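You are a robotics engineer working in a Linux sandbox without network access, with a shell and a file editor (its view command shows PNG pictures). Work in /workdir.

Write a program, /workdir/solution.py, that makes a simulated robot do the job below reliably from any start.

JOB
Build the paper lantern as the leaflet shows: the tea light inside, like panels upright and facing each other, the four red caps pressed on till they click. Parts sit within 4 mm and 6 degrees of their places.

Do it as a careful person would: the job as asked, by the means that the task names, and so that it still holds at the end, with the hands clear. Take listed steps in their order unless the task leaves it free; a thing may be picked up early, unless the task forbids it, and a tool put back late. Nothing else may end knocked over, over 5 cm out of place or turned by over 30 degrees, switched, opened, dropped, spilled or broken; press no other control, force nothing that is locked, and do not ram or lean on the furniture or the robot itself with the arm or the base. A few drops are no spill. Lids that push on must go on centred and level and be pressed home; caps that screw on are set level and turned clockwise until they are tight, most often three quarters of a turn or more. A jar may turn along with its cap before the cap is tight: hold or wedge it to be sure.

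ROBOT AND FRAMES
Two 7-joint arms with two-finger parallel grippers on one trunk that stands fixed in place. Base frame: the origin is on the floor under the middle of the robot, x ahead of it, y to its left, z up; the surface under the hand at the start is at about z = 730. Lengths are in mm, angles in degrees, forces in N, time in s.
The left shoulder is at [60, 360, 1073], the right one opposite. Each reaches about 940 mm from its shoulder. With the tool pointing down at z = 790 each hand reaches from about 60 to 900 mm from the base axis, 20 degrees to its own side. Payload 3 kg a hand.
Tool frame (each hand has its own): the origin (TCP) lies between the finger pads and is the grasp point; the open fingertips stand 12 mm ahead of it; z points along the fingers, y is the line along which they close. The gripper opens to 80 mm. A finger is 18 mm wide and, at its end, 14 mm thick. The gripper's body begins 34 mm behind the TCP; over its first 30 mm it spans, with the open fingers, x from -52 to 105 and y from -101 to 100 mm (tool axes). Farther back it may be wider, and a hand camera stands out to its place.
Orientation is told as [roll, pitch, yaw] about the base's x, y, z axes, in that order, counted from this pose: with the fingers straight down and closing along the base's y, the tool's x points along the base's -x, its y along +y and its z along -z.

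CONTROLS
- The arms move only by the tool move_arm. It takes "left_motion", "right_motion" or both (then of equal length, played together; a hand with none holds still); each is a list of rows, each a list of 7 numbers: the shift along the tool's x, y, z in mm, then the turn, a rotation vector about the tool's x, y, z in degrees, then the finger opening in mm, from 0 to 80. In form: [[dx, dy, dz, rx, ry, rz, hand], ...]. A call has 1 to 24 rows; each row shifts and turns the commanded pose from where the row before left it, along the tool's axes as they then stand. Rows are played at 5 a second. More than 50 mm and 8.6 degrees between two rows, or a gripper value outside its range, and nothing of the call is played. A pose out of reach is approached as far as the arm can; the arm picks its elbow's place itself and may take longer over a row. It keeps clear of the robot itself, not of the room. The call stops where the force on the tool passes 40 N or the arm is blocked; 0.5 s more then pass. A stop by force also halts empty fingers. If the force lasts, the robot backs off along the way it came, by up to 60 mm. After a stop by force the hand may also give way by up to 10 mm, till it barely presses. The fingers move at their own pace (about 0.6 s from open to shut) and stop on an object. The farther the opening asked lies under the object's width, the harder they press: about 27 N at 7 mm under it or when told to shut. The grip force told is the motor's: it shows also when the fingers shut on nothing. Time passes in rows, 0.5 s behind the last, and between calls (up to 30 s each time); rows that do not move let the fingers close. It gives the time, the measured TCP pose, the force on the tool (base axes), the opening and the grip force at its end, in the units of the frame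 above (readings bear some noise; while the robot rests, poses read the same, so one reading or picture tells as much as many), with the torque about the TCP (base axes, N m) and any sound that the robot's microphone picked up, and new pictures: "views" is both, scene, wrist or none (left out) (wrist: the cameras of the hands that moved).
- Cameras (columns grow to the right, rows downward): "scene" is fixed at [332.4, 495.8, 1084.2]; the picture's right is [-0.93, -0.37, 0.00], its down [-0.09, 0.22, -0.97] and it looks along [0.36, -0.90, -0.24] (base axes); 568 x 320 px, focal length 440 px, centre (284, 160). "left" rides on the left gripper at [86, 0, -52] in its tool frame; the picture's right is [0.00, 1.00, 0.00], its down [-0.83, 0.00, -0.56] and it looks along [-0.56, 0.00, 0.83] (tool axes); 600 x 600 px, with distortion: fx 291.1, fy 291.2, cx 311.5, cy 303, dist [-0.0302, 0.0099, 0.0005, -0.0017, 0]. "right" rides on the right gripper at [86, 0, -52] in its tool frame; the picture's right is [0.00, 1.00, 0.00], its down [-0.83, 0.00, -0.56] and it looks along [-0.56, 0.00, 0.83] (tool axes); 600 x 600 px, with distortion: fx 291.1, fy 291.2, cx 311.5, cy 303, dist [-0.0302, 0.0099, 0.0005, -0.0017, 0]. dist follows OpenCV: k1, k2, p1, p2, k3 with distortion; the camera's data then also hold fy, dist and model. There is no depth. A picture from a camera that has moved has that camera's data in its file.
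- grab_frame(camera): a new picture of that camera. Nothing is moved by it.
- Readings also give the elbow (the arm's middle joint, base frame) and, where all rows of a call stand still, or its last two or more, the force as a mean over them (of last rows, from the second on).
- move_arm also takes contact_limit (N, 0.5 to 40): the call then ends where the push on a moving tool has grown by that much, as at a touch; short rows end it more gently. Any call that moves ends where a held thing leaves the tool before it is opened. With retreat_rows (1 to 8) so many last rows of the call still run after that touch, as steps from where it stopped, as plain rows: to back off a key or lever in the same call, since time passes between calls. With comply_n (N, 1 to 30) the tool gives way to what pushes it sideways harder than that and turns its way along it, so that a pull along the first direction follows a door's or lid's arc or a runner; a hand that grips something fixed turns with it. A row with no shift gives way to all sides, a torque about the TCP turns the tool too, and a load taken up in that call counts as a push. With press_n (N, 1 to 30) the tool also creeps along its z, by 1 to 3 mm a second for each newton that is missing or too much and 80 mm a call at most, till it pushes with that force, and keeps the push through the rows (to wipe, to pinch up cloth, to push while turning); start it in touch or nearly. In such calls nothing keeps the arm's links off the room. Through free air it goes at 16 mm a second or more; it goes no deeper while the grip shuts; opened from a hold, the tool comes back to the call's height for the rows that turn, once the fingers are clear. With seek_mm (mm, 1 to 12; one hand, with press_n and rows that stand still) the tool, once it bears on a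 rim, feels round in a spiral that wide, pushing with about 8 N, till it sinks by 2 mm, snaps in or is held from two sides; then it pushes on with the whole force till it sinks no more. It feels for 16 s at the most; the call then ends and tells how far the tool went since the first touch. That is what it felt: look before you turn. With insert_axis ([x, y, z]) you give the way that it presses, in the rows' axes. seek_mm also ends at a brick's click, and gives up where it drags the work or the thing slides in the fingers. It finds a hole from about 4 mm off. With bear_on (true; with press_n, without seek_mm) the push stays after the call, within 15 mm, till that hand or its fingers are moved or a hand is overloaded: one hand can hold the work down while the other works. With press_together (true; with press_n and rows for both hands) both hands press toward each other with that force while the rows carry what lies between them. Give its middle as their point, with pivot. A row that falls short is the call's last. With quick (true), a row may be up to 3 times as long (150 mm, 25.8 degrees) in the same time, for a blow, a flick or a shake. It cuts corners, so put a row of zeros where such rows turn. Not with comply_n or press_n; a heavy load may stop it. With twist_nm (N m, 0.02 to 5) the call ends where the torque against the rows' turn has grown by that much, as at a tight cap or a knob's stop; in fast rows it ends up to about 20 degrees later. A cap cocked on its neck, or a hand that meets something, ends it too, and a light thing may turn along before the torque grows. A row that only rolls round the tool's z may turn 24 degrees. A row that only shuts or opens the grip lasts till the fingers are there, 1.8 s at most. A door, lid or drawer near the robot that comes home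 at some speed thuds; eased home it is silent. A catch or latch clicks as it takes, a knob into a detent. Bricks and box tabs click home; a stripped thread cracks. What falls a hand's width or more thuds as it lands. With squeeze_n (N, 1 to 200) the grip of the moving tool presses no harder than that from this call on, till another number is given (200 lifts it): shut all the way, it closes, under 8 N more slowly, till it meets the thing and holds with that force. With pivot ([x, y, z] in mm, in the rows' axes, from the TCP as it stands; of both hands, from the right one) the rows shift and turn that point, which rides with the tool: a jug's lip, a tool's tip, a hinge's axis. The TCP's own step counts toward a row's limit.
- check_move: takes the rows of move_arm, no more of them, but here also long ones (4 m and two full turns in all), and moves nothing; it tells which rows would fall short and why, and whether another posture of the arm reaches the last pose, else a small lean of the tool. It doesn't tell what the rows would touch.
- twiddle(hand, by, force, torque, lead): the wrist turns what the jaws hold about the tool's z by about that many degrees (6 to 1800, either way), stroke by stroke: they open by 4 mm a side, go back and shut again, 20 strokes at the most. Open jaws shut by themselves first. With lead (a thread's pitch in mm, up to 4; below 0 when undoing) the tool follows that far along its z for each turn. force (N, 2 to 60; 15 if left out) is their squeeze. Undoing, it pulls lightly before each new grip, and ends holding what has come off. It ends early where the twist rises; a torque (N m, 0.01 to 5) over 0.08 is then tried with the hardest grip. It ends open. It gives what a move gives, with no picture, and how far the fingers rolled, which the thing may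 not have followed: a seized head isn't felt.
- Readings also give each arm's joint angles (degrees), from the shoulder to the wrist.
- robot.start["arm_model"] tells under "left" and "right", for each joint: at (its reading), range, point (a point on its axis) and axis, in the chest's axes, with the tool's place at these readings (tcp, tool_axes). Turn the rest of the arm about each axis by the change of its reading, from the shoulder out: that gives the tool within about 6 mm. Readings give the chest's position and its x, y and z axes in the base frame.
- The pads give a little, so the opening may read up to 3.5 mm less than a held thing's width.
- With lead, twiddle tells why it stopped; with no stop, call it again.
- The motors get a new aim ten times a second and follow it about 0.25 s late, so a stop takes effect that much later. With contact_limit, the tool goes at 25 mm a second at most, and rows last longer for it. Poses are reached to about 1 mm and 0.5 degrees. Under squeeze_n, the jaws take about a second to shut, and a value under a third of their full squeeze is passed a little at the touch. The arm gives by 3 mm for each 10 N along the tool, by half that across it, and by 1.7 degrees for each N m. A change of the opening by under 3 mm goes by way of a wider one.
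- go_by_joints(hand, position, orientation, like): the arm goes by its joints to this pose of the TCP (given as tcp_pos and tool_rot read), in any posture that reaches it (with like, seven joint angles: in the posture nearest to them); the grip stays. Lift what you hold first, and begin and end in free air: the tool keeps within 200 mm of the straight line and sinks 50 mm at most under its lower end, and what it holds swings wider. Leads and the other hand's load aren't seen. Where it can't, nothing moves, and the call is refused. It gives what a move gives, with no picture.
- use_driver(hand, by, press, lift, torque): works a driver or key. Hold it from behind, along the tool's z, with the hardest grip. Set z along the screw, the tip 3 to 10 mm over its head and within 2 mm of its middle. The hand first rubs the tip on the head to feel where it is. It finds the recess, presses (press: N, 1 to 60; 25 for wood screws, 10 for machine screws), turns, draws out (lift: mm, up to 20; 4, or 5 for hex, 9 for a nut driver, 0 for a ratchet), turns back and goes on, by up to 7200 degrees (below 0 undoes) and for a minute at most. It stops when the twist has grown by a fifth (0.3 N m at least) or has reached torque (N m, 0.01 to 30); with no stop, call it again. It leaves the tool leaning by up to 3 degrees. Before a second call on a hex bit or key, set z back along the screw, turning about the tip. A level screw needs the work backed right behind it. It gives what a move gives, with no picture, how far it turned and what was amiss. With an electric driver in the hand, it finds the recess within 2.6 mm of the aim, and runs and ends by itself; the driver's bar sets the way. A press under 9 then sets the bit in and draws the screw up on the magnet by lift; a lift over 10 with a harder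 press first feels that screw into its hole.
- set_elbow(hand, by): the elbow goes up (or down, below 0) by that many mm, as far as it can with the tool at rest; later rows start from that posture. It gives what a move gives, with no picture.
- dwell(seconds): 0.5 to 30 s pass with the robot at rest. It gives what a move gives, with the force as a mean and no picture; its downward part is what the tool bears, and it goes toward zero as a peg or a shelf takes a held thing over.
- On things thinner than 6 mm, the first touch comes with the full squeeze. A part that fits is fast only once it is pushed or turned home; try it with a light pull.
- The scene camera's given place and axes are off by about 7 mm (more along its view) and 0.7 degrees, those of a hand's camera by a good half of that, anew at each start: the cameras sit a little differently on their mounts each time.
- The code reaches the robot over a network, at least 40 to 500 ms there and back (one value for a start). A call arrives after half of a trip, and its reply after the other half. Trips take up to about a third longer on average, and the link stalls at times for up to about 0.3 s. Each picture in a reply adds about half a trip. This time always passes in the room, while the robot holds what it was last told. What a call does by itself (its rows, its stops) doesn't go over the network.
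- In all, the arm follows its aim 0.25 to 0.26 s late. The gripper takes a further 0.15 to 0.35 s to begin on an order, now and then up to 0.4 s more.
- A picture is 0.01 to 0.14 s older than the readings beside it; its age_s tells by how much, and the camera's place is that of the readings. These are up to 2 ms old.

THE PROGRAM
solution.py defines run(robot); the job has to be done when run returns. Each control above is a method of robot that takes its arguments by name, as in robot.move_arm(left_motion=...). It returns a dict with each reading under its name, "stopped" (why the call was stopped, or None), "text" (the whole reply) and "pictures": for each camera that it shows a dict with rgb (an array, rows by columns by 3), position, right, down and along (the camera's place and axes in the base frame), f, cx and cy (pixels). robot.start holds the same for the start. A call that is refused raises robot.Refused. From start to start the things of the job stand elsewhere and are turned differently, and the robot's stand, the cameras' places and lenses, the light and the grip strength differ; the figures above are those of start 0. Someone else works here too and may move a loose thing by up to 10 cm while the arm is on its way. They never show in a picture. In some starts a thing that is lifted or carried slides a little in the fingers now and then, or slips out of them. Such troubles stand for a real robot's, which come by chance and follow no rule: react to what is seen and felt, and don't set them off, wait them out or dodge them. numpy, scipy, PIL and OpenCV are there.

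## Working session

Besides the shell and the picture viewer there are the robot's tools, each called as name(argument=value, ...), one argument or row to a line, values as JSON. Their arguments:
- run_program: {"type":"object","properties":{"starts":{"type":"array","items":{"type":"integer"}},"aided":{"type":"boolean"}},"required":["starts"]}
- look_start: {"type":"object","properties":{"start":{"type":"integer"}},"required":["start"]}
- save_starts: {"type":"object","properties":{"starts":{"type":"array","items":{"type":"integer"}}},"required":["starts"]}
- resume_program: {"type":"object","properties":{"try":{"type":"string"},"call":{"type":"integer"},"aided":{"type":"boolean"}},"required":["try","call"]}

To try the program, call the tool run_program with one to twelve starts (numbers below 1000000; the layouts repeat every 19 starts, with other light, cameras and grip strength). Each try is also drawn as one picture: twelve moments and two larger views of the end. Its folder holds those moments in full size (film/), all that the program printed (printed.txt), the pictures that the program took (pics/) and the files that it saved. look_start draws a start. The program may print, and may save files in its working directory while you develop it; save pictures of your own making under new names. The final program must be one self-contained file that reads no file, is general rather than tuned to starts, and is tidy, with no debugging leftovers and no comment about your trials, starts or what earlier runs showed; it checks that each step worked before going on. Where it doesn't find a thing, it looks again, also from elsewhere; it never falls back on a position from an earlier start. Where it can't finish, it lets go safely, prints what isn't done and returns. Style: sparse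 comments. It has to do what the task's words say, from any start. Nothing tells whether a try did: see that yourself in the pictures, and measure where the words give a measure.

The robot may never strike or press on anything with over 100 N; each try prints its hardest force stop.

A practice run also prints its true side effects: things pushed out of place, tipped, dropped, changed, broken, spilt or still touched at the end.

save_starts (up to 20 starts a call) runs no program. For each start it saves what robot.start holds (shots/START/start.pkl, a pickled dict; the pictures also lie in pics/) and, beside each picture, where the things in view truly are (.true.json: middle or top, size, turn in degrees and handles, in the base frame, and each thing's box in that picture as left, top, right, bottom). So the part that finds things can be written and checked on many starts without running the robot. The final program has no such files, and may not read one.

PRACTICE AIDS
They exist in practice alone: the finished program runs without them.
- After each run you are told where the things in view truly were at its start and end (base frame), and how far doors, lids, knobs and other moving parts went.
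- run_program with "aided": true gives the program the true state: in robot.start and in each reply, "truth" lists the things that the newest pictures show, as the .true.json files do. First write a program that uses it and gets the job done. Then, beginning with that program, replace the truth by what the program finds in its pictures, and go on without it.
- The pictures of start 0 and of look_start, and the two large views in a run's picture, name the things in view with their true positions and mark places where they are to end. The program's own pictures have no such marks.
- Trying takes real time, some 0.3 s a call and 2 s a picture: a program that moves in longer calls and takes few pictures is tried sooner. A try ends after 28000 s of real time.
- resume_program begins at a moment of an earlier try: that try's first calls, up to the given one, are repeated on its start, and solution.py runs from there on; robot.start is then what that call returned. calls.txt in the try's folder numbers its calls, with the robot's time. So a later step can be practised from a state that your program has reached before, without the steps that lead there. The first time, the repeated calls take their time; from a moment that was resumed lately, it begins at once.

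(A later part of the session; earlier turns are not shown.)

```bash
cd /workdir && cat src/f_job.py
```

```text
# ---------------------------------------------------------------- looking round

TABLE_LEVEL = 730.0
SURE = 0.55
# Views of the base: yaw, tilt, distance, and how far aside and below it lies in the picture.
RIGHT_LOOKS = ((0, -28, 240, 0, 40), (0, 8, 240, 60, 0), (-70, 25, 200, 0, 0), (-75, 0, 240, -60, 10),
               (20, -10, 165, 0, 10), (90, 0, 220, 50, 20))
LEFT_LOOKS = ((-10, -30, 270, 30, 30), (-25, -15, 330, -40, 0), (-20, -38, 230, 0, 30), (-50, -20, 340, 0, 0))
# Views of the table: the point looked at, in the base's frame, then yaw and tilt.
LOOKOUTS = ((0, -250, 0, 10), (-20, 210, 90, 15), (-40, 200, 10, 0), (-220, -20, 0, 25), (40, 0, -60, 20),
            (-200, -280, -30, 20), (40, 90, 100, 25), (-220, 240, 45, 20), (60, -160, 60, 20), (60, 240, 50, -10))


def base_in(view):
    """The base's pose from one picture alone, or None."""
    shape = SHAPES["base"]
    silhouette = Silhouette(shape, [view.within(np.eye(4), [box((0, 3000), (-3000, 3000), (0, TABLE_LEVEL))])], [])
    points = np.mgrid[350:1050:8, -750:450:8, TABLE_LEVEL + 35:TABLE_LEVEL + 36].reshape(3, -1).T
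    best, needed = None, 0.8
    for peak in silhouette.peaks(points, 16):
        T = silhouette.climb(np.array([at(*peak) @ rz(yaw) for yaw in span(40, 2)]), (1, 1, 0, 0, 0, 1))[0][0]
        T = T @ rz(wrap(heading(T[:3, 0]), 90) - heading(T[:3, 0]))
        pose, quality = locate(shape, T, [view], T, {0: span(9, 1.5), 1: span(9, 1.5), 5: span(7, 1.75)}, (5, 5, 8, 0, 0, 3), 3)
        note("base", quality)  #D
        if quality > needed:
            best, needed = pose, quality
    return best


class Workshop:
    """Knows where the parts are, and finds them again."""

    def __init__(self, robot):
        self.state = dict(robot.start, sounds=[])
        self.right, self.left = (Arm(robot, self.state, side) for side in ("right", "left"))
        self.base = Part("base", "base")
        self.parts = [self.base]
        self.board = self.built_on = None
        self.shoved = []
        self.prints = collections.defaultdict(list)

    def other(self, arm):
        return self.left if arm is self.right else self.right

    def solids(self, *without):
        if self.board is None:
            return []
        known = [part for part in self.parts if part.pose is not None and part not in without]
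        return moved(self.board, FIXTURES) + [solid for part in known for solid in part.solids()]

    def obstacles(self, arm, *without):
        other = [(B, half + 12) for B, half in self.other(arm).solids()]
        return self.solids(arm.load, *without) + other

    def floor(self, points):
        """The height of the board or the table under each point."""
        below = np.c_[points[:, :2], np.full(len(points), self.board[2, 3] - BASE_HEIGHT - 4)]
        off_board = distances(below, moved(self.board, [BOARD])) > 0
        return self.board[2, 3] - BASE_HEIGHT - BOARD_THICK * off_board

    def look(self, arm):
        view = arm.look()
        view.blocks += self.other(arm).solids()
        return view

    def among(self, views, part):
        solids = self.solids(part)
        return [view.within(np.eye(4), solids) for view in views]

    def travel(self, arm, goal, opening=None, untwist=True):
        """Moves the hand clear of all known things, and tells whether it got there."""
        if untwist:
            self.untwist(arm)
        opening = arm.opening if opening is None or arm.load else opening
        path = arm.route(goal, self.obstacles(arm), opening)
        if path is None:
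            return False
        arm.opening = float(opening)
        stopped = arm.go(*path)
        note("travel stopped", arm.side, stopped) if stopped else 0  #D
        return not stopped

    def park(self, arm, ahead=350):
        goal = at(*arm.shoulder + (ahead, 70 * arm.sign, 0)) @ down()
        if norm(arm.pose[:3, 3] - goal[:3, 3]) > 30 and not self.travel(arm, goal, untwist=False):
            arm.go(arm.over(arm.pose, max(0, goal[2, 3] - 40 - arm.pose[2, 3])), goal, contact_limit=10)
        return goal

    def untwist(self, arm):
        """Takes a wound-up arm back to its natural posture, high over the table."""
        if arm.twisted and not arm.load:
            note("untwist", arm.side, arm.read("joint angles"))  #D
            place = self.park(arm, 500)[:3, 3]
            if arm.pose[2, 3] > place[2] - 80:
                arm.command(arm.robot.set_elbow, hand=arm.side, by=200)
                arm.command(arm.robot.go_by_joints, hand=arm.side, position=place.tolist(), orientation=[0, 0, 0],
                            like=NATURAL_POSTURE)

    def ready(self, arm):
        self.park(self.other(arm))
        self.untwist(arm)

    def face(self, arm, part, unlike=(), ranges=(190, 240, 300)):
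        """Brings the arm's camera to a clear view of the part, from a side other than the `unlike` views."""
        points = carry(part.pose, part.shape.skin[::1 + len(part.shape.skin) // 40])
        sight = self.solids(part) + self.other(arm).solids()
        solids = self.obstacles(arm)
        yaw_now = arm.split(arm.pose)[5]
        other = self.other(arm).track(self.other(arm).pose)
        options = []
        for yaw, tilt, distance in itertools.product(range(-180, 180, 15), (-45, -30, -15, 0, 15, 30), ranges):
            T = arm.facing(part.middle, yaw, tilt, distance)
            if not arm.reaches(T, EASY + 10) or cdist(arm.track(T), other).min() < 200:
                continue
            eye = (T @ arm.mount)[:3, 3]
            line = unit(eye - part.middle)
            cost = 60 * hidden(eye, points, sight, 0, 3).mean() + 0.06 * distance + 0.1 * abs(tilt)
            cost += 0.03 * abs(arm.split(T)[5] - yaw_now)
            cost += sum(120 * max(0, line @ unit(view.eye[:3, 3] - part.middle) - 0.75) for view in unlike)
            if part.kind == "panel":
                cost += 70 * max(0, 0.65 - abs(line @ part.pose[:3, 1]))
            options.append((cost, T))
        roomy = (T for _, T in sorted(options, key=lambda o: o[0]) if arm.room(T, solids, 80) >= 22)
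        return any(self.travel(arm, T, 80) for T in itertools.islice(roomy, 6))

    def find_base(self):
        arm = self.right
        for ahead, aside in ((500, 130), (480, -80), (430, 330), (380, 130)):
            if self.travel(arm, at(*arm.shoulder + (ahead, aside, 10)) @ down(0, 12), 80):
                view = self.look(arm)
                self.board = self.base.pose = base_in(view)
                if self.board is not None:
                    self.base.lost = False
                    return view
        raise Trouble("the base was not found")

    def calibrate(self, arm, looks):
        """Measures how the arm's camera sits and what its tint is. The first arm also fixes the base's pose."""
        views, before = [], self.base.pose
        for yaw, tilt, *place in looks:
            T = arm.facing(before[:3, 3], yaw + heading(before[:3, 0]), tilt, *place)
            if arm.reaches(T) and arm.room(T, self.obstacles(arm), 80) >= 20 and self.travel(arm, T, 80):
                views.append(self.look(arm))
        if len(views) < 2:
            raise Trouble(f"the {arm.side} camera could not get a look at the base")
        clear = self.among(views, self.base)
        arm.offset, pose, qualities = calibrate(clear, before, arm is self.left)
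        note("calibrated", arm.side, six(arm.offset), six(pose), qualities)  #D
        if np.median(qualities) < 0.75:
            raise Trouble(f"the {arm.side} camera's pictures do not agree on the base")
        if arm is self.right:
            self.board = self.built_on = pose
            for part in self.parts:
                if part.pose is not None:
                    part.pose = pose @ inv(before) @ part.pose
        board = carry(pose, [(x, y, -BASE_HEIGHT) for x in range(-190, 120, 12) for y in range(-170, 120, 12)])
        shades = [sample(v.chroma(), v.project(board))[v.sees(board)] for v in self.among(views, None)]
        arm.tint = np.median(np.vstack(shades), 0) - BOARD_CHROMA
        return [arm.correct(view) for view in views]

    def refit(self, part, views, search=6.0, spread=(3, 3, 0.5, 0.7, 0.7, 2)):
        """Fits the part near where it is thought to be, and tells whether it is there."""
        views = self.among(views, part)
        pivot, grid = at(*part.middle), {0: span(search, 1), 1: span(search, 1)}
        racked = [T for T in self.board @ np.array(PANEL_SLOTS) if part.kind == "panel"
                  and norm(carry(inv(T), part.middle) - 50 * UP) < 14 and abs(T[:3, 1] @ part.pose[:3, 1]) > 0.99]
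        if racked:
            pivot, grid = racked[0], {0: span(8, 1), 3: span(5, 0.5)}
            spread = (3, 0.7, 1.5, 2, 2, 0.7) if part.fallen else (3, 0.7, 0.4, 2, 0.3, 0.7)
        pose = refine(part.shape, part.pose, views, pivot, spread)
        quality = agreement(part.shape, pose, views)[0]
        if quality < 0.72 or racked:
            pose, quality = max((pose, quality), locate(part.shape, part.pose, views, pivot, grid, spread, 3),
                                key=lambda f: f[1])
        note("refit", part.name, six(inv(pivot) @ pose @ inv(part.pose) @ pivot), quality)  #D
        show(part, pose, views)  #D
        if quality >= SURE:
            part.pose, part.lost = pose, False
        return quality >= SURE

    def search(self, part, views, near=None, standing=False):
        """The part's likely poses with their agreement, all over the table or near a point."""
        shape, views = part.shape, self.among(views, part)
        wooden = shape.colour == "brown"
        unlike = [other for other in self.parts if other is part or (other.shape.colour == "brown") != wooden]
        alike = moved(self.board, [LEAFLET, BACKDROP] + STANDS * wooden) + self.solids(*unlike)[len(FIXTURES):]
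        silhouette = Silhouette(shape, views, alike)

        def guesses(point):
            if standing:
                poses = np.array([at(*point) @ rz(yaw) for yaw in range(0, 90, 2)])
            else:
                poses = at(*point) @ steps_of(np.c_[np.zeros((500, 3)), Rotation.random(500, 0).as_rotvec(degrees=True)])
            poses, fills = silhouette.climb(poses @ at(*-shape.middle), (1, 1, 1, not standing, not standing, 1))
            poses = list(poses[fills > max(0.03, 0.6 * fills[0])])
            if poses and part.turns == ROUND:
                middle = carry(poses[0], shape.middle)
                poses.insert(0, at(*middle[:2], self.floor(middle[None])[0]))
            return poses

        if near is None:
            points = carry(self.board, np.mgrid[-400:200:7, -520:520:7, -30:130:9].reshape(3, -1).T)
            borne = distances(points, self.solids(part)) < 0.8 * shape.size + 8
            groups = map(guesses, silhouette.peaks(points[borne], 5))
            if part.kind == "post" and not standing:
                groups = [self.across_base(shape, views), *groups]
        else:
            groups = [[part.pose, *guesses(near)]]
        for poses in filter(None, groups):
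            pose, quality = self.best_fit(part, poses, views, standing)
            cover = silhouette.score(pose[None], of_shown=True)[0]
            note("cover", cover)  #D
            if cover > -0.05 and self.may_rest(part, pose):
                yield pose, quality

    def may_rest(self, part, pose):
        """Whether the part would neither float nor be sunk into the floor at that pose."""
        points = carry(pose, part.shape.corners)
        return ((points[:, 2] - self.floor(points)).min() > -7 - BOARD_THICK * (part.kind == "panel")
                and clearance(part.posed(pose).solids(), self.solids(part)) < 7)

    def across_base(self, shape, views):
        """Where a post might lie on the base. Their colour is the same, so only edges can tell."""
        shifts = np.array([at(along, across) for along in span(72, 8) for across in span(66, 2)])
        found = []
        for yaw in range(0, 180, 3):
            axes = self.base.pose @ at(0, 0, 10) @ rz(yaw)
            lying = ry(90) @ at(*-shape.middle)
            poses = axes @ shifts @ lying
            score = scores(shape, axes @ at(0, 40) @ lying, views, poses, 1.5)
            found.append((score.max(), poses[score.argmax()]))
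        return [pose for _, pose in sorted(found, key=lambda f: -f[0])[:8]]

    def best_fit(self, part, poses, views, standing):
        """Fits the edges from each distinct pose, and the opposite one, and keeps the best."""
        shape, fits, tried = part.shape, [], []
        middle = at(*shape.middle)
        if not standing:
            poses = [T @ middle @ rx(turn) @ inv(middle) for T in poses for turn in (0, 180)]
        for T in poses:
            if len(tried) < (3 if standing else 24) and all(
                    np.greater(part.posed(T).miss(other), (3, 400 / (shape.size + 8))).any() for other in tried):
                tried.append(T)
                pivot = at(*carry(T, shape.middle))
                spread = (4, 4, 4, 1, 1, 4) if standing else (4, 4, 4, 8, 8, 8)
                T = locate(shape, T, views, pivot, {axis: span(4, 2) for axis in range(3)}, spread, 1)[0]
                T = refine(shape, T, views, pivot, spread)
                fits.append((T, agreement(shape, T, views)[0]))
        pose, quality = max(fits, key=lambda fit: fit[1] + 0.03 * (lean(fit[0]) < 10) + self.may_rest(part, fit[0]))
        note("search", part.name, carry(pose, shape.middle), pose[:3, 2], quality, sorted((round(f[1], 2), round(lean(f[0]))) for f in fits)[::-1][:5])  #D
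        show(part, pose, views)  #D
        return pose, quality

    def examine(self, part, needed=SURE):
        """Measures the part's pose closely from several sides, and tells whether it is there."""
        arm, views = self.left if part.middle[1] > 130 else self.right, []
        self.park(self.other(arm))
        for _ in range(3):
            if self.face(arm, part, views, (part.shape.size + 130, 240, 300)):
                views.append(self.look(arm))
        for pose, quality in self.search(part, views, part.middle) if views else ():
            if quality >= needed:
                self.settle(part, pose)
                if part.kind == "panel":
                    self.tell_top(part, views)
                return True
        return False

    def settle(self, part, pose):
        """Takes the pose over. A round part is turned to have its y level, and the base takes its load along."""
        if part.turns == ROUND:
            pose = pose @ rz(heading(-pose[2, :2]))
        if part is self.base:
            pose = at(*pose[:2, 3], self.board[2, 3]) @ rz(heading(self.board[:3, 0]) + wrap(
                heading(pose[:3, 0]) - heading(self.board[:3, 0]), 90))
            change = pose @ inv(self.built_on)
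            for other in self.parts:
                if other.seat:
                    other.pose, other.seat = change @ other.pose, Seat(change @ other.seat.pose, other.seat.entry)
            self.built_on = pose
        part.pose, part.lost = pose, False

    def tell_top(self, panel, views):
        """Turns the panel's pose over if its print shows that it is the other way up."""
        papers = [paper_in(view, panel.pose) for view in self.among(views, panel)]
        same, flipped = (np.sum(np.sort([likeness(paper[::way], known) for paper in papers
                                         for known in self.prints[panel.name]])[-3:]) for way in (1, -1))
        note("top", same / 3, flipped / 3)  #D
        if flipped > same:
            panel.pose = panel.pose @ at(0, 0, PANEL_HEIGHT) @ rx(180)

    def look_out(self, x, y, yaw, tilt):
        self.park(self.left)
        T = self.right.facing(carry(self.board, (x, y, -BASE_HEIGHT)), yaw, tilt, 380)
        return [self.look(self.right)] if self.right.reaches(T) and self.travel(self.right, T, 80) else []

    def find(self, part):
        """Looks where the part was, then from more and more places, till it is found."""
        if part.pose is not None and self.examine(part):
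            return
        part.pose, part.lost, views = None, True, []
        for count, lookout in enumerate(LOOKOUTS, 1):
            views += self.look_out(*lookout)
            if views and count in (5, len(LOOKOUTS)):
                for part.pose, _ in sorted(self.search(part, views), key=lambda fit: -fit[1])[:3]:
                    if self.examine(part, SURE + 0.12 * (count == 5)):
                        return
                part.pose = None
        raise Trouble(f"the {part.name} was not found")

    def survey(self):
        self.park(self.left)
        overview = self.find_base()
        B = self.base.pose
        self.posts = [Part("post", "post", B @ slot) for slot in POST_SLOTS]
        self.panels = [Part("panel", "panel", B @ slot) for slot in PANEL_SLOTS]
        self.frame = Part("frame", "top frame", B @ FRAME_SLOT)
        self.light = Part("light", "tea light")
        self.caps = [Part("cap", "cap") for _ in range(4)]
        self.parts += [*self.posts, *self.panels, self.frame, self.light, *self.caps]

        views = self.calibrate(self.right, RIGHT_LOOKS) + [self.right.correct(overview)]
        for lookout in LOOKOUTS[:3]:
            views += self.look_out(*lookout)
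        self.park(self.right)
        views += self.calibrate(self.left, LEFT_LOOKS)
        self.park(self.left)

        for part in self.parts[1:]:
            if part.pose is None or not self.refit(part, views, 4, (2, 2, 0.3, 2, 2, 2)):
                fits = self.search(part, views, standing=True)
                part.pose = next((pose for pose, quality in fits if quality >= SURE), None)
                part.lost = part.pose is None
        for panel in self.panels:
            if panel.lost:
                self.find(panel)
                views += [self.look(self.right), self.look(self.left)]
            self.read_print(panel, views)
        note([(p.name, six(inv(self.base.pose) @ p.pose)) for p in self.parts if not p.lost])  #D

    def read_print(self, panel, views):
        """Names an upright panel by its colour, and remembers how its print looks."""
        points, views = carry(panel.pose, PAPER[::4, ::4].reshape(-1, 3)), self.among(views, panel)
        shares = {"red": 0.0, "blue": 0.0}
        for view, colour in itertools.product(views, shares):
            squareness = (unit(view.eye[:3, 3] - panel.middle) @ panel.pose[:3, 1]) ** 2
            shares[colour] += squareness * sample(view.mask(colour), view.project(points))[view.sees(points)].sum()
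        panel.name = "blossom panel" if shares["red"] > shares["blue"] else "wave panel"
        self.prints[panel.name] += sorted((paper_in(view, panel.pose) for view in views), key=norm)[-3:]
```

```bash
cd /workdir && cat src/g_hand.py src/i_build.py
```

```text
# ---------------------------------------------------------------- handling

class Handler(Workshop):
    """Takes one part from where it is to a seat."""

    def plan(self, part, seats, limit=120.0):
        """The cheapest way to move the part to one of the seats that the arm also confirms."""
        solids = self.solids(part)
        barred = collections.defaultdict(list)
        for _ in range(5):
            best = None
            for bound in sorted({min(limit, 30), limit}):
                for (arm, extra), seat in itertools.product(((self.right, 0), (self.left, 10)), seats):
                    plan = plan_move(arm, part, seat, solids, (best.cost if best else bound) - extra, barred[arm, seat])
                    best = plan._replace(cost=plan.cost + extra) if plan else best
                if best:
                    break
            if best is None:
                return None
            take, leave = best.take.tool, best.leave.tool
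            self.ready(best.arm)
            if best.arm.can([raised(take, 25), take, raised(leave, best.seat.entry + 14), leave]):
                return best
            note("cannot", best.arm.side, best.arm.split(take), best.arm.split(leave))  #D
            barred[best.arm, best.seat].append(best.grip)
        return None

    def confirm(self, arm, part, search):
        if not self.refit(part, [self.look(arm)], search):
            part.lost = True
            raise Trouble(f"the {part.name} is not where it was")

    def confirm_base(self, views):
        quality, shown = agreement(self.base.shape, self.base.pose, self.among(views, self.base))
        note("base seen", quality, shown)  #D
        if shown >= 25 and quality < 0.3:
            self.base.lost = True
            raise Trouble("the base is not where it was")

    def pick(self, plan):
        """Takes the part, looking twice on the way in."""
        arm, part, take = plan.arm, plan.part, plan.take
        note("PICK", part.name, arm.side, plan.cost, arm.split(take.tool), take.opening, arm.split(plan.leave.tool))  #D
        planned, edge_on = part.middle, part.kind == "panel"
        grip = inv(part.pose) @ take.tool @ at(0, -arm.midway, 0)
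        clear = part.top - take.tool[2, 3] + 18
        if edge_on and self.face(arm, part):
            self.confirm(arm, part, 12)
        if not self.travel(arm, arm.over(part.pose @ grip, clear + 35, backed), max(take.opening, 44)):
            raise Trouble(f"no way leads to the {part.name}")
        if not edge_on:
            self.confirm(arm, part, 12)
        if norm(part.middle - planned) > (8 if edge_on else 4):
            raise Trouble(f"the {part.name} has shifted")
        arm.opening = float(take.opening)
        arm.go(arm.over(part.pose @ grip, clear + 3, backed), pace=20.0)
        if not edge_on:
            self.confirm(arm, part, 4)
        goal = part.pose @ grip
        arm.align(arm.over(goal, clear, backed), within=0.9)
        if arm.go(backed(goal, 2.5), pace=5.0, contact_limit=5):
            arm.rise(clear + 10)
            part.lost = True
            raise Trouble(f"the fingers met something beside the {part.name}")
        arm.align(goal, within=0.4)
        self.grasp(arm, part, GRIPS[part.kind][plan.grip][1])

    def grasp(self, arm, part, grip):
        """Shuts the fingers round the part and lifts it."""
        opening = arm.opening
        arm.set_fingers(0)
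        note("gripped", arm.gap, arm.read("wrist_force"))  #D
        if not max(part.width - 4.5, 1.5) < arm.gap < part.width + 1.5:
            self.let_go(arm, part, opening)
            part.lost = True
            raise Trouble(f"the fingers missed the {part.name}")
        arm.load, arm.hold = part, at(0, arm.midway, 0) @ inv(grip)
        part.seat, part.clicked = None, False
        self.listen()
        if arm.rise(25, 8.0):
            raise Trouble(f"the {part.name} did not come free")

    def measure_hold(self, arm, watched):
        """Fits the held part to fresh pictures, as it may have slid in the fingers. The other hand may watch too."""
        part, helper, views = arm.load, self.other(arm), []
        if watched and self.face(helper, part, ranges=(240, 300, 360)):
            views.append(self.look(helper))
        views.append(self.look(arm))
        self.park(helper)
        if not self.base.lost:
            self.confirm_base(views)
        views = [view.within(arm.pose) for view in self.among(views, part)]
        sag = ry(math.degrees(math.atan2(-arm.pose[2, 0], -arm.pose[2, 2])))
        spread, good = (4, 1, 4, 0.7, 4, 0.7), 0.8
        if part.kind == "cap":
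            # One camera can hardly tell how far off a cap is, and things slide downward.
            spread, good = (2 if watched else 0.25, 1, 3, 0, 2, 0), 0.62
        hold, quality = locate(part.shape, arm.hold, views, sag, {1: span(2.5, 0.25), 2: np.arange(5.0)}, spread, 4)
        first = quality  #D
        for turn in (0, 16):
            if quality < good:
                grid = {0: span(10, 1), 2: np.arange(-8.0, 25), 4: span(turn, 1)}
                other, better = locate(part.shape, arm.hold, views, sag, grid, spread, 8)
                if better > quality + 0.06:
                    hold, quality = other, better
        note("hold", part.name, six(hold @ inv(arm.hold)), first, quality, arm.gap)  #D
        show(part, hold, views)  #D
        if quality >= SURE:
            arm.hold, part.pose = hold, arm.pose @ hold
        if quality >= 0.7 and part.kind != "frame":
            arm.midway = -inv(hold)[1, 3]

    def sink(self, arm, seat, entry, seek):
        """Lets the held part down with a light push, and tells whether it got to the bottom."""
        def height():
            return arm.load.pose[2, 3] - seat[2, 3]

        for _ in range(8):
            before = height()
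            if 20 < before < entry - 5:
                arm.go(raised(arm.pose, 5 - before), pace=5.0, contact_limit=8, comply_n=3)
            arm.press(5, 10)
            note("sunk", six(inv(seat) @ arm.load.pose), arm.read("wrist_force"))  #D
            if arm.read("wrist_force")[2] < 2.5 and before - height() > 1.5 and height() > -3:
                continue
            if height() < 3:
                return True
            if before - height() > 1.5:
                continue
            if not seek or height() < entry - 6:
                return False
            seek = False
            arm.press(8, 10, seek_mm=4)
            note("sought", six(inv(seat) @ arm.load.pose), arm.read("wrist_force"))  #D
        return False

    def put(self, arm, seat, pose, opening):
        """Carries the held part over the seat, lines it up, lets it in and lets go. `pose` is the seat's, turned to suit."""
        part = arm.load
        between_pins = part.kind == "panel" and seat.final
        over = seat.entry + (PIN + 8 if between_pins else 14)
        if not self.travel(arm, arm.over(pose @ inv(arm.hold), over)):
            raise Trouble(f"no way leads to the place for the {part.name}")
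        foot = (0, 0, -TENON if part.kind == "post" else 0)
        for attempt in range(6):
            self.measure_hold(arm, part.kind == "panel" or attempt > 0)
            goal, tip = pose @ inv(arm.hold), carry(arm.hold, foot)
            if between_pins:
                arm.align(arm.over(goal, over - 3), tip, 0.8)
                arm.go(raised(goal, seat.entry + 3), pace=5.0, contact_limit=3)
            arm.align(raised(goal, seat.entry + 3), tip, 0.3 if seat.entry else 1.0)
            note("aligned", six(inv(pose) @ part.pose), arm.read("wrist_force"))  #D
            if self.sink(arm, pose, seat.entry, attempt in (2, 4)):
                break
            arm.rise(over - (part.pose[2, 3] - pose[2, 3]), 8.0)
        else:
            self.base.lost = seat.final
            raise Trouble(f"the {part.name} did not go in")
        if part.kind == "cap" and seat.final:
            self.click(arm, part, (8, 11, 14))
        self.let_go(arm, part, opening)
        self.listen(part if seat.final else None)
        self.check(arm, part, seat, pose)

    def click(self, arm, cap, forces):
        """Presses harder and harder till the cap is heard to snap, then eases off."""
        for force in forces:
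            self.listen(cap)
            if not cap.clicked:
                arm.press(force, 6)
                note("cap", force, arm.pose[2, 3] - self.base.pose[2, 3], arm.read("wrist_force"))  #D
        arm.press(2, 5)
        self.listen(cap)

    def listen(self, cap=None):
        """A snap is the cap at hand going home. A pop may be any cap coming loose."""
        for sound in self.state["sounds"]:
            if sound == "snap" and cap:
                cap.clicked = True
            elif sound == "pop":
                for other in self.caps:
                    other.clicked = False
        self.state["sounds"] = []

    def let_go(self, arm, part, opening):
        arm.load = None
        arm.set_fingers(opening)
        arm.rise(max(part.top - arm.pose[2, 3], 0) + 40, 12.0)

    def check(self, arm, part, seat, pose):
        """Looks whether the part sits on its seat, from a second place if the first look doesn't show it."""
        part.pose = pose
        if part.kind == "panel":
            self.face(arm, part)
        views = [self.look(arm)]
        seen = self.refit(part, views, 4, (2, 2, 2, 2, 2, 2))
        if not seen or any(np.greater(part.miss(seat.pose), (2.5, 3.5))):
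            part.pose = pose
            if self.face(arm, part, unlike=views):
                views.append(self.look(arm))
            seen = self.refit(part, views, 6, (3, 3, 3, 3, 3, 3))
        note("LEFT", part.name, six(inv(pose) @ part.pose), seen)  #D
        if not seen:
            part.lost = True
            raise Trouble(f"the {part.name} is not where it was put")
        if seat.final and any(np.greater(part.miss(seat.pose), (3.5, 5))):
            raise Trouble(f"the {part.name} does not sit right")
        part.seat = seat if seat.final else None

    def carry_out(self, plan):
        self.pick(plan)
        self.put(plan.arm, plan.seat, plan.leave.part, plan.leave.opening)

    def rests(self, part, tips=(0,), avoiding=()):
        """Free places outside the lantern where the part rests safely, tipped by one of these angles. Best first.
        A panel on its side is too long for its rack, so it stands there with one corner dipped into the slot."""
        others = [solid for other in self.parts if other is not part and other.pose is not None for solid in other.solids()]
        seats = []
        for tip, dip in itertools.product(tips, (0, -11, 11)):
            if bool(dip) != (part.kind == "panel" and abs(tip) == 90):
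                continue
            lowest = carry(ry(tip + dip), part.shape.corners)[:, 2].min()
            tipped = at(-carry(ry(tip + dip), part.shape.middle)[0] - 0.7 * dip, 0, -lowest) @ ry(tip + dip) if tip else np.eye(4)
            if part.kind in RACKS and (part.kind == "panel" or not tip):
                slots, entry = RACKS[part.kind]
                places = [self.board @ slot @ tipped for slot in slots]
                seats += [Seat(T, entry, False) for T in places if clearance(part.posed(T).solids(), others) > 3]
            else:
                solids = [*self.solids(part)[2:], *avoiding]
                places = [self.board @ at(x, y, -BASE_HEIGHT) @ rz(90) @ tipped
                          for x in (-170, -145) for y in range(-200, 101, 20)]
                places.sort(key=lambda T: 0.02 * norm(T[:3, 3] - part.middle) - clearance(part.posed(T).solids(), solids, 60))
                seats += [Seat(T, 0, False) for T in places[:2]]
        return seats

    def set_aside(self, arm):
        """Puts the held part down in a safe place."""
        part = arm.load
        self.park(self.other(arm))
        solids, grip = self.solids(part), inv(arm.hold)
        for seat in self.rests(part, (0, 90, -90, 180)[:dict(frame=1, panel=4).get(part.kind, 3)]):
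            leave = roomiest(arm, stances(arm, part, seat.pose, grip, seat.entry + 14), part.width, solids, 200)
            if leave and arm.load:
                try:
                    return self.put(arm, seat, leave.part, leave.opening)
                except Trouble as trouble:
                    print(trouble)
        if arm.load:
            depth = carry(part.pose, part.shape.corners)[:, 2].min() - self.floor(part.middle[None])[0]
            arm.go(raised(arm.pose, -depth), pace=5.0, contact_limit=4)
            self.let_go(arm, part, part.width + 13)
            part.lost = True


# ---------------------------------------------------------------- the leaflet's steps

class Builder(Rescuer):
    def steps(self):
        return {"the tea light": [self.light], "the posts": self.posts,
                "the blossom panels": [p for p in self.panels if "blossom" in p.name],
                "the wave panels": [p for p in self.panels if "wave" in p.name],
                "the top frame": [self.frame], "the caps": self.caps}

    def pins(self):
        """Where the four pins leave the posts: as seen once a post stands, else as drawn."""
        B, out = self.base.pose, []
        for sx, sy in CORNERS:
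            drawn = carry(B, (sx * PITCH, sy * PITCH, POST_BODY))
            seen = [carry(post.pose, (0, 0, POST_BODY)) for post in self.posts if post.seat]
            out.append(np.r_[next((p for p in seen if norm(p - drawn) < 8), drawn)[:2], drawn[2]])
        return np.array(out)

    def seats_for(self, part):
        B, pins = self.base.pose, self.pins()
        if part.kind == "light":
            return [Seat(B, 7)]
        if part.kind == "post":
            return [Seat(B @ at(sx * PITCH, sy * PITCH), TENON) for sx, sy in CORNERS]
        if part.kind == "panel":
            pairs = ((0, 1), (2, 3)) if "blossom" in part.name else ((0, 2), (1, 3))
            return [Seat(at(*(pins[i] + pins[j]) / 2 - POST_BODY * UP) @ rz(heading(pins[j] - pins[i])), POST_BODY)
                    for i, j in pairs]
        if part.kind == "frame":
            return [Seat(at(*pins.mean(0)) @ rz(heading(B[:3, 0])), PIN)]
        return [Seat(at(*pin + FRAME_THICK * UP), PIN - FRAME_THICK) for pin in pins]

    def free_seats(self, part):
        taken = [other.seat.pose[:3, 3] for other in self.parts if other.seat and other.kind == part.kind]
        return [seat for seat in self.seats_for(part) if all(norm(seat.pose[:3, 3] - t) > 20 for t in taken)]

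    def hemmed_in(self):
        """The loose caps that the hand could hardly get at once the lantern stands."""
        lantern = [box((-62, 62), (-62, 62), (0, POST_BODY)),
                   box((-FRAME_HALF, FRAME_HALF), (-FRAME_HALF, FRAME_HALF), (POST_BODY, POST_BODY + FRAME_THICK))]
        later = [*self.posts, *self.panels, self.frame, self.light]
        out = []
        for cap in self.caps:
            if cap.seat is None and not cap.lost:
                solids = self.solids(cap, *later) + moved(self.base.pose, lantern)
                if not any(plan_move(self.right, cap, seat, solids, 45) for seat in self.seats_for(cap)[::3]):
                    out.append(cap)
        return out

    def next_plan(self, loose):
        """The next move for a step with these parts still loose."""
        seats = self.free_seats(loose[0])
        loose = sorted(loose, key=lambda part: -norm(part.middle - self.right.shoulder))
        for part in loose:
            if part.fallen and len(seats) > 1:
                seats.remove(min(seats, key=lambda seat: norm(seat.pose[:3, 3] - part.middle)))
        if loose[0].kind in ("light", "post"):
            for cap in self.hemmed_in():
                plan = self.plan(cap, self.rests(cap), 100)
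                if plan:
                    return plan
                loose.sort(key=lambda part: norm(part.middle - cap.middle))
                seats = [max(seats, key=lambda seat: norm(seat.pose[:3, 3] - cap.middle))]
        for limit, part in itertools.product((45, 120), loose):
            plan = self.plan(part, seats, limit)
            if plan:
                return plan
            if limit == 45 and part is loose[-1]:
                plan = self.relay(loose, seats)
                if plan:
                    return plan
        return None

    def relay(self, loose, seats):
        """A move to a resting place from which the lantern is in easy reach."""
        for part in loose:
            solids = self.solids(part)
            rests = [rest for rest in self.rests(part) if norm(rest.pose[:3, 3] - part.pose[:3, 3]) > 20
                     and any(plan_move(self.right, part.posed(rest.pose), seat, solids, 30) for seat in seats)]
            plan = self.plan(part, rests)
            if plan:
                return plan
        return None

    def advance(self, loose):
        """Makes one move: finds what is lost, sets right what has fallen, else goes on with the step."""
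        for part in self.parts:
            if part.lost:
                self.find(part)
        for part in self.parts:
            holes = self.free_seats(part) if part in loose and part.kind == "post" else []
            if part.seat is None and part.fallen and self.set_right(part, holes):
                return
        plan = self.next_plan(loose)
        if plan:
            self.carry_out(plan)
        elif not any(map(self.loosen, loose)):
            loose[0].lost = True
            raise Trouble(f"the {loose[0].name} cannot be gripped where it is")

    def do_step(self, parts):
        troubles = collections.Counter()
        for _ in range(6 * len(parts) + 30):
            loose = [part for part in parts if part.seat is None]
            if not loose:
                return
            try:
                self.advance(loose)
            except Trouble as trouble:
                print(trouble)
                note("TROUBLE", trouble)  #D
                troubles[str(trouble)] += 1
                self.free_hands()
                if troubles[str(trouble)] > 5:
                    raise
            checkpoint(self, "")  #D
        raise Trouble("the step took too many moves")

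    def free_hands(self):
        for arm in (self.right, self.left):
            if arm.load:
                self.set_aside(arm)

    def press_home(self, cap):
        """Presses a cap that sits on its pin from above, with shut fingers."""
        arm, solids = self.right, self.solids(cap)
        options = [s for tilt in TILTS[:9] for s in stances(arm, cap, cap.pose, at(0, 0, 34) @ down(0, tilt), 30)]
        stance = roomiest(arm, sorted(options, key=lambda s: s.cost), 0, solids, 200)
        if stance and self.travel(arm, raised(stance.tool, 25), 0):
            arm.go(stance.tool, pace=5.0, contact_limit=3)
            self.click(arm, cap, (5, 9, 13))
            arm.rise(30)

    def build(self):
        for parts in self.steps().values():
            self.do_step(parts)
        for cap in 2 * self.caps:
            if not cap.clicked:
                self.press_home(cap)

    def undone(self):
        if not hasattr(self, "caps"):
            return ["everything"]
        left = [name for name, parts in self.steps().items() if not parts or any(p.seat is None for p in parts)]
        return left or ["the click of a cap"] * any(not cap.clicked for cap in self.caps)

    def stand_down(self):
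        for action in (self.free_hands, lambda: self.park(self.left), lambda: self.park(self.right)):
            try:
                action()
            except Trouble as trouble:
                print(trouble)


def run(robot):
    job = Builder(robot)
    try:
        job.survey()
        checkpoint(job, "surveyed")  #D
        job.build()
    except Trouble as trouble:
        print("Giving up:", trouble)
    finally:
        job.stand_down()
        undone = job.undone()
        print("Not done: " + ", ".join(undone) if undone else "The lantern is built.")
```

```bash
cd /workdir && cat src/h_fallen.py
```

```text
# ---------------------------------------------------------------- parts that have fallen

PRY_GAP = 50.0
Shove = collections.namedtuple("Shove", "arm opening start touch motions grounded")
Hold = collections.namedtuple("Hold", "arm opening tool")


def arc(middle, course, turn, length):
    """Level rigid motions that carry the point along an arc, in steps of 10 mm."""
    count, start = round(length / 10), at(*middle) @ rz(course)
    half = rz(turn / count / 2)
    return [start @ np.linalg.matrix_power(half @ at(10) @ half, i + 1) @ inv(start) for i in range(count)]


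def fingerholds(part):
    """Openings and tool poses that set the fingertips on the wood of a part that lies flat, so that they can turn it."""
    axes, half = part.pose[:3, :3], np.abs(corners(part.shape.solids[:1]) - part.shape.middle).max(0)
    up = np.abs(axes[2]).argmax()
    if part.turns == ROUND or half[up] > 10 or abs(axes[2, up]) < 0.85:
        return
    normal = axes[:, up] * np.sign(axes[2, up])
    for tilt, (across, along), side in itertools.product(
            (0, 15, -15, 30, -30, 45, -45), itertools.permutations(np.delete(range(3), up)), (1, -1)):
        face = at(*part.middle + half[up] * normal)
        face[:3, :3] = np.c_[side * axes[:, across], np.cross(normal, side * axes[:, across]), normal]
        x, y = half[across] - 7, half[along] - 7
        spots = [(min(80, 2 * y - 10), k * x, 0) for k in (0, 1, -1, 0.5, -0.5)[:3 + 2 * (x > 20)] if y > 20]
        for opening, *spot in spots + [(0, i * x, j * y) for i, j in CORNERS]:
            yield opening, face @ at(*spot) @ down(0, tilt) @ at(9 * np.sign(tilt), 0, -12)


def pried(corner, length, angle, squeeze=0.0):
    """The middle of the free edge of a panel that is swung up by that angle, its foot in the corner."""
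    return carry(corner @ ry(angle), (squeeze - length, 0, 2)) - 2 * math.sin(math.radians(angle)) * 2 * corner[:3, 0]


def prying(corner, tip, angle, side):
    """The tool pose that has the inner edge of one fingertip at `tip`, rolled to suit the panel's angle."""
    roll = max(4.6 - 0.6 * angle, -35)
    return at(*tip) @ down(heading(side * corner[:3, 0]) - 90) @ rx(-side * roll) @ at(0, side * PRY_GAP / 2, -12)


class Rescuer(Handler):
    """Gets fallen parts back on their feet. A flat panel is slid off the board and pried up against its edge."""

    def set_right(self, part, seats):
        """Makes one move toward standing the part up, and tells whether there was one to make."""
        rests, solids = self.rests(part) + seats, self.solids(part)
        plan = self.plan(part, rests, ANY_COST)
        if plan is None and part.kind != "frame":
            halfway = [seat for seat in self.rests(part, (90, -90)) if max(part.miss(seat.pose)) > 20
                       and any(plan_move(self.right, part.posed(seat.pose), rest, solids, ANY_COST) for rest in rests)]
            plan = self.plan(part, halfway, ANY_COST)
        if plan:
            self.carry_out(plan)
        return bool(plan) or part.kind == "panel" and self.pry(part) or self.slide(part)

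    def slide(self, part):
        """Draws a level post or frame along and pushes all else. Tries that got it nowhere change the method."""
        stuck = sum(norm(part.middle - place) < 15 for place in part.trail)
        part.trail.append(part.middle)
        if stuck > 1 and self.clear_away(part, part.solids(), 30, self.parts):
            return True
        ways = [self.shove, self.drag]
        if (part.level and part.kind != "panel") != (stuck % 3 == 2):
            ways.reverse()
        return any(way(part) for way in ways)

    def loosen(self, part):
        """The last resorts: move a neighbour away, or push the part any way that it may go."""
        return (self.clear_away(part, part.solids(), 60, self.parts) or self.shove(part, -45)
                or any(self.shove(part, least, 14) for least in (0, -80)))

    def corner_for(self, panel):
        """The nearest place where the board's edge meets the table with room to pry. Its x points at the board."""
        options = []
        for edge, first, last in BOARD_EDGES:
            edge = self.board @ edge
            x, y, z = carry(inv(edge), panel.middle)
            for lane in (np.clip(y, first, last), *range(first, last, 20)):
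                options.append((math.hypot(x + 60, y - lane) + 500 * (x > 0 and z < BOARD_THICK), edge @ at(0, lane)))
        places = [corner for _, corner in sorted(options, key=lambda option: option[0])]
        return next((corner for corner in places if all(
            any(self.pry_paths(panel, corner @ at(0, off), 2 * PANEL_HALF, 5)) for off in (-12, 12))), places[0])

    def pry_paths(self, panel, corner, length, margin=2):
        """The arms and finger sides with room to pry the panel up in that corner, each with its path."""
        solids = self.solids(panel)[2:]
        swept = [box((-150, 0), (-60, 60), (0, 4), corner), box((0, 20), (-60, 60), (12, 110), corner)]
        for arm, side in itertools.product((self.right, self.left), (-1, 1)):
            path = [prying(corner, pried(corner, length, angle), angle, side) for angle in (0, 30, 60, 94)]
            if (clearance(swept, solids) > 3 and all(map(arm.reaches, path))
                    and all(arm.room(T, solids, PRY_GAP) > margin for T in path)):
                yield arm, side, path

    def pry(self, panel):
        """Stands up a panel that lies against the board's edge, and racks it."""
        corner = self.corner_for(panel)
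        x, y, z = carry(inv(corner) @ panel.pose, panel.shape.corners).T
        if np.abs(np.sort(x)[4:]).max() > 4.5 or z.max() > 8:
            return False
        length = min((PANEL_HEIGHT, 2 * PANEL_HALF), key=lambda size: abs(size - np.ptp(x)))
        corner, ahead = corner @ at(0, y.mean()), corner[:3, 0]
        for arm, side, path in self.pry_paths(panel, corner, length):
            self.ready(arm)
            start = at(*(np.sort(x)[:4].mean() + length - 3) * ahead - 0.7 * UP) @ path[0]
            if arm.can([raised(start, 30), start, *path]) and self.travel(arm, raised(start, 25), PRY_GAP):
                note("PRY", arm.side, side, y.mean(), length)  #D
                panel.lost = True
                if arm.touch_down(start) is None or not self.swing_up(arm, corner, length, side):
                    arm.go(at(*-8 * ahead + 2 * UP) @ arm.pose, raised(arm.pose, 40), pace=8.0)
                    raise Trouble(f"the {panel.name} could not be pried up")
                lying = at(*panel.middle - corner[:3, 3]) @ corner
                panel.pose = corner @ at(-3, 0, length / 2) @ ry(90) @ inv(lying) @ panel.pose
                self.grasp(arm, panel, inv(panel.pose) @ corner @ at(-3, 0, length - 9) @ down(-90 * side))
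                panel.lost = False
                self.set_aside(arm)
                return True
        return False

    def swing_up(self, arm, corner, length, side):
        """The arm's own give keeps the panel wedged, so the rows count from where the tool was told to be."""
        told = arm.pose

        def tip():
            return carry(inv(corner) @ arm.pose, (0, -side * PRY_GAP / 2, 12))

        def follow(path, pace, **options):
            nonlocal told
            rows, told = arm.rows(path, pace, pause=0, start=told), path[-1]
            stopped = arm.play(rows, **options)
            note("pry", tip(), arm.read("wrist_force"))  #D
            return not stopped and norm(arm.read("wrist_force")) > 4

        def at_angle(angle, squeeze=6.0):
            return prying(corner, pried(corner, length, angle, squeeze), angle, side)

        corner = raised(corner, tip()[2] - 2)
        if not follow([raised(at_angle(0, 5), 0.2)], 1.2, contact_limit=25):
            return False
        corner = corner @ at(tip()[0] + length)
        for angles in np.split(np.arange(0, 95, 2), (7, 16, 26, 36, 43)):
            if not follow([at_angle(angle) for angle in angles], 20.0):
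                return False
        follow([at_angle(94, -2.5), at_angle(88, -2.5), corner @ at(-3, 0, length - 9) @ down(-90 * side)], 3.0)
        return True

    def aim(self, part):
        """Where the part is to be slid: a panel to where it can be pried up, all else to open ground.
        Also gives the turn that squares a panel, and whether only its last push to the edge is left."""
        if part.kind == "frame":
            return self.board @ at(-160, -130), 0, False
        if part.kind != "panel":
            return at(*self.rests(part, (90,))[0].pose[:3, 3]), 0, False
        target = self.corner_for(part) @ at(-PANEL_HEIGHT / 2 - 12)
        askew = wrap(heading(target[:3, 0]) - heading(part.pose[:3, 2]), 90) * (abs(part.pose[2, 1]) > 0.85)
        x, y, _ = carry(inv(target), part.middle)
        return target, askew, part.top < target[2, 3] + 8 and abs(askew) < 8 and abs(y) < 10 and x < 30

    def tried(self, place, angle):
        return any(norm(place - before) < 6 and abs(wrap(angle - course)) < 20 for before, course in self.shoved)

    def in_the_way(self, solids, margin):
        loose = [part for part in self.parts[1:] if part.seat is None and part.pose is not None]
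        return [part for part in loose if clearance(part.solids(), solids, margin) < margin]

    def clear_away(self, part, solids, margin, others):
        """Moves one of the other parts that is near these solids well away from them, and tells whether it did."""
        for other in self.in_the_way(solids, margin):
            if other is not part and other in others:
                wanted = clearance(other.solids(), solids, margin) + 25
                rests = [rest for rest in self.rests(other, avoiding=solids)
                         if clearance(other.posed(rest.pose).solids(), solids, 100) > wanted]
                plan = self.plan(other, rests)
                if plan:
                    self.carry_out(plan)
                    return True
        return False

    def way_out(self, part, target, askew, holds):
        """Searches for level motions round all obstacles to the target, or to where the part can be gripped.
        Gives each hold with the motions that it can follow."""
        caps = [cap for cap in self.caps if cap.seat is None]
        solids, body = self.solids(part, *caps), part.solids()
        groups = ((solids[:1], 1), (solids[2:], 7), ([solid for cap in caps for solid in cap.solids()[::2]], 5))
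        needed = [min(clearance(body, things, enough), 2) - 0.7 for things, enough in groups[:2]] + [-99]
        pinches = [s.tool for _, grip in GRIPS[part.kind] for s in stances(self.right, part, part.pose, grip, 25)
                   if tool_lean(s.tool) < 14 and self.right.room(s.tool, solids[:2], part.width + 13, enough=1) > 0.8]
        upright = [Hold(self.right, opening, T) for opening, T in itertools.islice(fingerholds(part), 0, 36, 2)]

        def left_to_go(x, y, turn):
            return norm((target[:3, 3] - part.middle)[:2] - (x, y)) + 1.7 * abs(askew - turn) * (part.kind == "panel")

        def fits(hold, M):
            T = M @ hold.tool
            return hold.arm.reaches(T, 0) and hold.arm.room(raised(T, 2), solids, hold.opening, enough=2) > 1.5

        def grippable(M):
            return any(all(self.right.room(raised(M @ T, h), solids[2:], part.width + 13, enough=7) > 6 for h in (0, 50, 100))
                       for T in pinches[::1 + len(pinches) // 12])

        queue, seen, order = [(0, 0, 0, (0, 0, 0), [], holds[0])], set(), itertools.count(1)
        while queue and len(seen) < 4000:
            _, _, cost, node, way, before = heapq.heappop(queue)
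            if node in seen:
                continue
            seen.add(node)
            M = at(*part.middle + (*node[:2], 0)) @ rz(node[2]) @ at(*-part.middle)
            gaps = [clearance(moved(M, body), things, enough) for things, enough in groups]
            choice = [before, *holds] + upright * (len(way) > 2)
            hold = np.greater(gaps, needed).all() and next((h for h in choice if fits(h, M)), None)
            if not hold:
                continue
            way, cost = way + [M], cost + 2 * (7 - gaps[1]) + 12 * (gaps[2] < 5) + 30 * (hold is not before)
            if left_to_go(*node) < 12 or len(way) > 1 and gaps[1] > 2 and grippable(M):
                note("way", len(seen), len(way), len(holds), len(pinches))  #D
                legs = [(hold, list(itertools.takewhile(lambda M: fits(hold, M), way))) for hold in holds]
                return sorted((leg for leg in legs if len(leg[1]) > 1), key=lambda leg: -len(leg[1]))
            for x, y, turn in itertools.product((0, -10, 10), (0, -10, 10), (0, -6, 6)):
                if x or y:
                    new, dearer = (node[0] + x, node[1] + y, node[2] + turn), cost + math.hypot(x, y) + 0.5 * abs(turn)
                    heapq.heappush(queue, (dearer + 2.5 * left_to_go(*new), next(order), dearer, new, way, hold))
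        return []

    def drag(self, part):
        """Presses on a flat part and draws it a stretch along, and tells whether there was a way to."""
        solids, (target, askew, there) = self.solids(part), self.aim(part)
        holds = [Hold(arm, opening, T) for opening, T in fingerholds(part) for arm in (self.right, self.left)
                 if arm.reaches(T, 0) and not self.tried(T[:3, 3], heading(T[:3, 0]))
                 and all(arm.room(raised(T, h), solids, opening, enough=2) > 1.5 for h in (2, 20, 45, 70, 100))]
        if there or not holds:
            return False
        for (arm, opening, T), motions in self.way_out(part, target, askew, holds[::1 + len(holds) // 30])[:4]:
            motions = motions[:21 if part.level else 9]
            path = [M @ T for M in motions[1:]]
            swept = [solid for M in motions for solid in moved(M, part.solids() + moved(T, finger_boxes(opening)))]
            if self.clear_away(part, swept, 1, self.caps):
                return True
            self.ready(arm)
            if arm.can([raised(T, 25), T, *path[::-3][::-1]]) and self.travel(arm, raised(T, 25), opening):
                note("DRAG", part.name, arm.side, opening, arm.split(T), arm.split(path[-1]))  #D
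                self.shoved.append((T[:3, 3], heading(T[:3, 0])))
                for other in self.in_the_way(swept, 1):
                    other.lost = True
                arm.go(raised(T, 3), pace=4.0, contact_limit=3)
                arm.press(5, 12)
                start = arm.pose
                rows = arm.rows(path, 4.0, 2.5, 0, T)
                for i in range(0, len(rows), 7):
                    if abs(arm.pose[2, 3] - T[2, 3]) > 7 or arm.press(5, arm.still(2) + rows[i:i + 7], contact_limit=14):
                        break
                note("dragged", six(inv(path[-1]) @ arm.pose), arm.read("wrist_force"))  #D
                part.pose = arm.pose @ inv(start) @ part.pose
                arm.go(arm.over(arm.pose, 40), pace=10.0)
                return True
        return False

    def slides(self, part, least, give):
        """Courses and motions that bring the part nearer to its aim, or lose no more than -`least`.
        They meet nothing loose, and the part need ride no higher than `give` over what is fixed."""
        target, askew, there = self.aim(part)
        ahead, near = heading(target[:3, 0]), carry(inv(target), part.middle)[0] < 125
        flat = part.kind == "panel" and abs(part.pose[2, 1]) > 0.85

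        def left_to_go(middle, turn):
            return norm((target[:3, 3] - middle)[:2]) + 2.5 * abs(askew - turn) * near

        if there:
            gap = PANEL_HEIGHT / 2 + 12 - carry(inv(target) @ part.pose, part.shape.corners)[:, 0].max()
            yield ahead, arc(part.middle, ahead, 0, gap + 14)
        courses = [(ahead + angle, 0) for angle in range(0, 360, 15)]
        courses += [(ahead - askew + angle, askew) for angle in range(0, 360, 90) if flat]
        options = []
        for (course, turn), length in itertools.product(courses, (20, 40, 60, 80, 110, 140)):
            motions = arc(part.middle, course, turn, length)
            gain = left_to_go(part.middle, 0) - left_to_go(carry(motions[-1], part.middle), turn)
            slant = abs(wrap(course - ahead + askew, 90)) * flat
            if length > 1.1 * abs(turn):
                options.append((gain - 0.1 * length - 0.4 * slant, course, motions))
        solids = self.solids(part)
        groups = [(things, min(clearance(part.solids(), things), 0) - 1 - slack)
                  for things, slack in ((solids[:len(FIXTURES)], give), (solids[len(FIXTURES):], 0))]
        for worth, course, motions in sorted(options, key=lambda option: -option[0]):
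            if worth > least and all(clearance(moved(M, part.solids()), things, 1) > sunk
                                     for M in motions for things, sunk in groups):
                yield course, motions

    def pusher(self, part, course, motions):
        """Ways to set the fingers behind the part and follow its motions with room to spare."""
        solids, body = self.solids(part), part.solids()
        back = rz(course + 180)[:3, 0]
        behind = part.middle + back * (((corners(body) - part.middle) @ back).max() + 12)
        floor = self.floor(np.array([behind, part.middle])).max()
        wide = dict(panel=52, frame=52, post=36, light=14, cap=4)[part.kind]
        hands = [(yaw, wide, 0) for yaw in (0, 180)] + [(yaw, 0, 0) for yaw in (0, 180, 90, -90)]
        hands += [(yaw, 0, aside) for yaw in (90, -90) for aside in (-22, 22) if part.kind == "panel"]
        heights = [h for h in (0, 7, 14, 22, 28, 40, 55, 70, 90, 110, 130) if floor + h < part.top - 2.5]
        for height, tilt, (yaw, opening, aside) in itertools.product(heights, (0, -15, 15, -30, 30), hands):
            T = down(course + yaw, tilt)
            tips = corners(moved(T, finger_boxes(opening)[::3]))
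            T = at(*(part.middle + aside * np.cross(UP, back))[:2], floor + height - tips[:, 2].min()) @ T
            offsets = np.arange(part.shape.size + 30, 0, -1.5)
            meets = next((d for d in offsets if clearance(moved(at(*back * d + 2 * UP) @ T, finger_boxes(opening)), body, 1) < 0), None)
            if meets is None:
                continue
            start, touch = (at(*back * d) @ T for d in (meets + 7, meets + 0.7))
            path = [raised(start, h) for h in (100, 70, 45, 20, 8, 2)]
            for arm in (self.right, self.left):
                if (all(map(arm.reaches, (path[0], start, motions[-1] @ touch)))
                        and all(arm.room(P, solids + body, opening, enough=2) > 1.5 for P in path)
                        and all(arm.room(raised(M @ touch, 2), solids, opening, enough=2) > 1.5 for M in motions)):
                    yield Shove(arm, opening, start, touch, motions, height == 0 and floor == self.floor(start[None, :3, 3])[0])

    def shove(self, part, least=0, give=0):
        """Pushes the part a stretch with the fingers' sides, and tells whether there was a way to."""
        fresh = (slide for slide in self.slides(part, least, give) if not self.tried(part.middle, slide[0]))
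        for course, motions in itertools.islice(fresh, 60):
            for way in itertools.islice(self.pusher(part, course, motions), 3):
                arm, path = way.arm, [M @ way.touch for M in motions]
                self.ready(arm)
                above = raised(way.start, 25)
                if arm.can([above, way.start, *path[::-3][::-1]]) and self.travel(arm, above, way.opening):
                    note("SHOVE", part.name, arm.side, course, len(motions), way.opening, arm.split(way.start), way.grounded)  #D
                    self.shoved.append((part.middle, course))
                    self.push(part, way, path)
                    return True
        return False

    def push(self, part, way, path):
        arm = way.arm
        if way.grounded:
            lift = arm.touch_down(way.start)
        else:
            lift = None if arm.go(raised(way.start, 1), pace=4.0, contact_limit=3) else 0
        if lift is not None:
            path = [raised(T, lift + 1.6) for T in (way.start, way.touch, *path)]
            arm.play(arm.rows(path, 5.0, pause=0), contact_limit=4)
            change = arm.pose @ inv(path[1])
            note("pushed", lift, six(inv(path[-1]) @ arm.pose))  #D
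            for other in self.in_the_way([solid for M in way.motions for solid in moved(M, part.solids())], 1):
                other.lost = True
            part.pose = change @ part.pose
            arm.go(change @ raised(way.start, lift + 3), pace=5.0)
        part.lost = True
        arm.go(arm.over(arm.pose, 40), pace=10.0, contact_limit=6)
```

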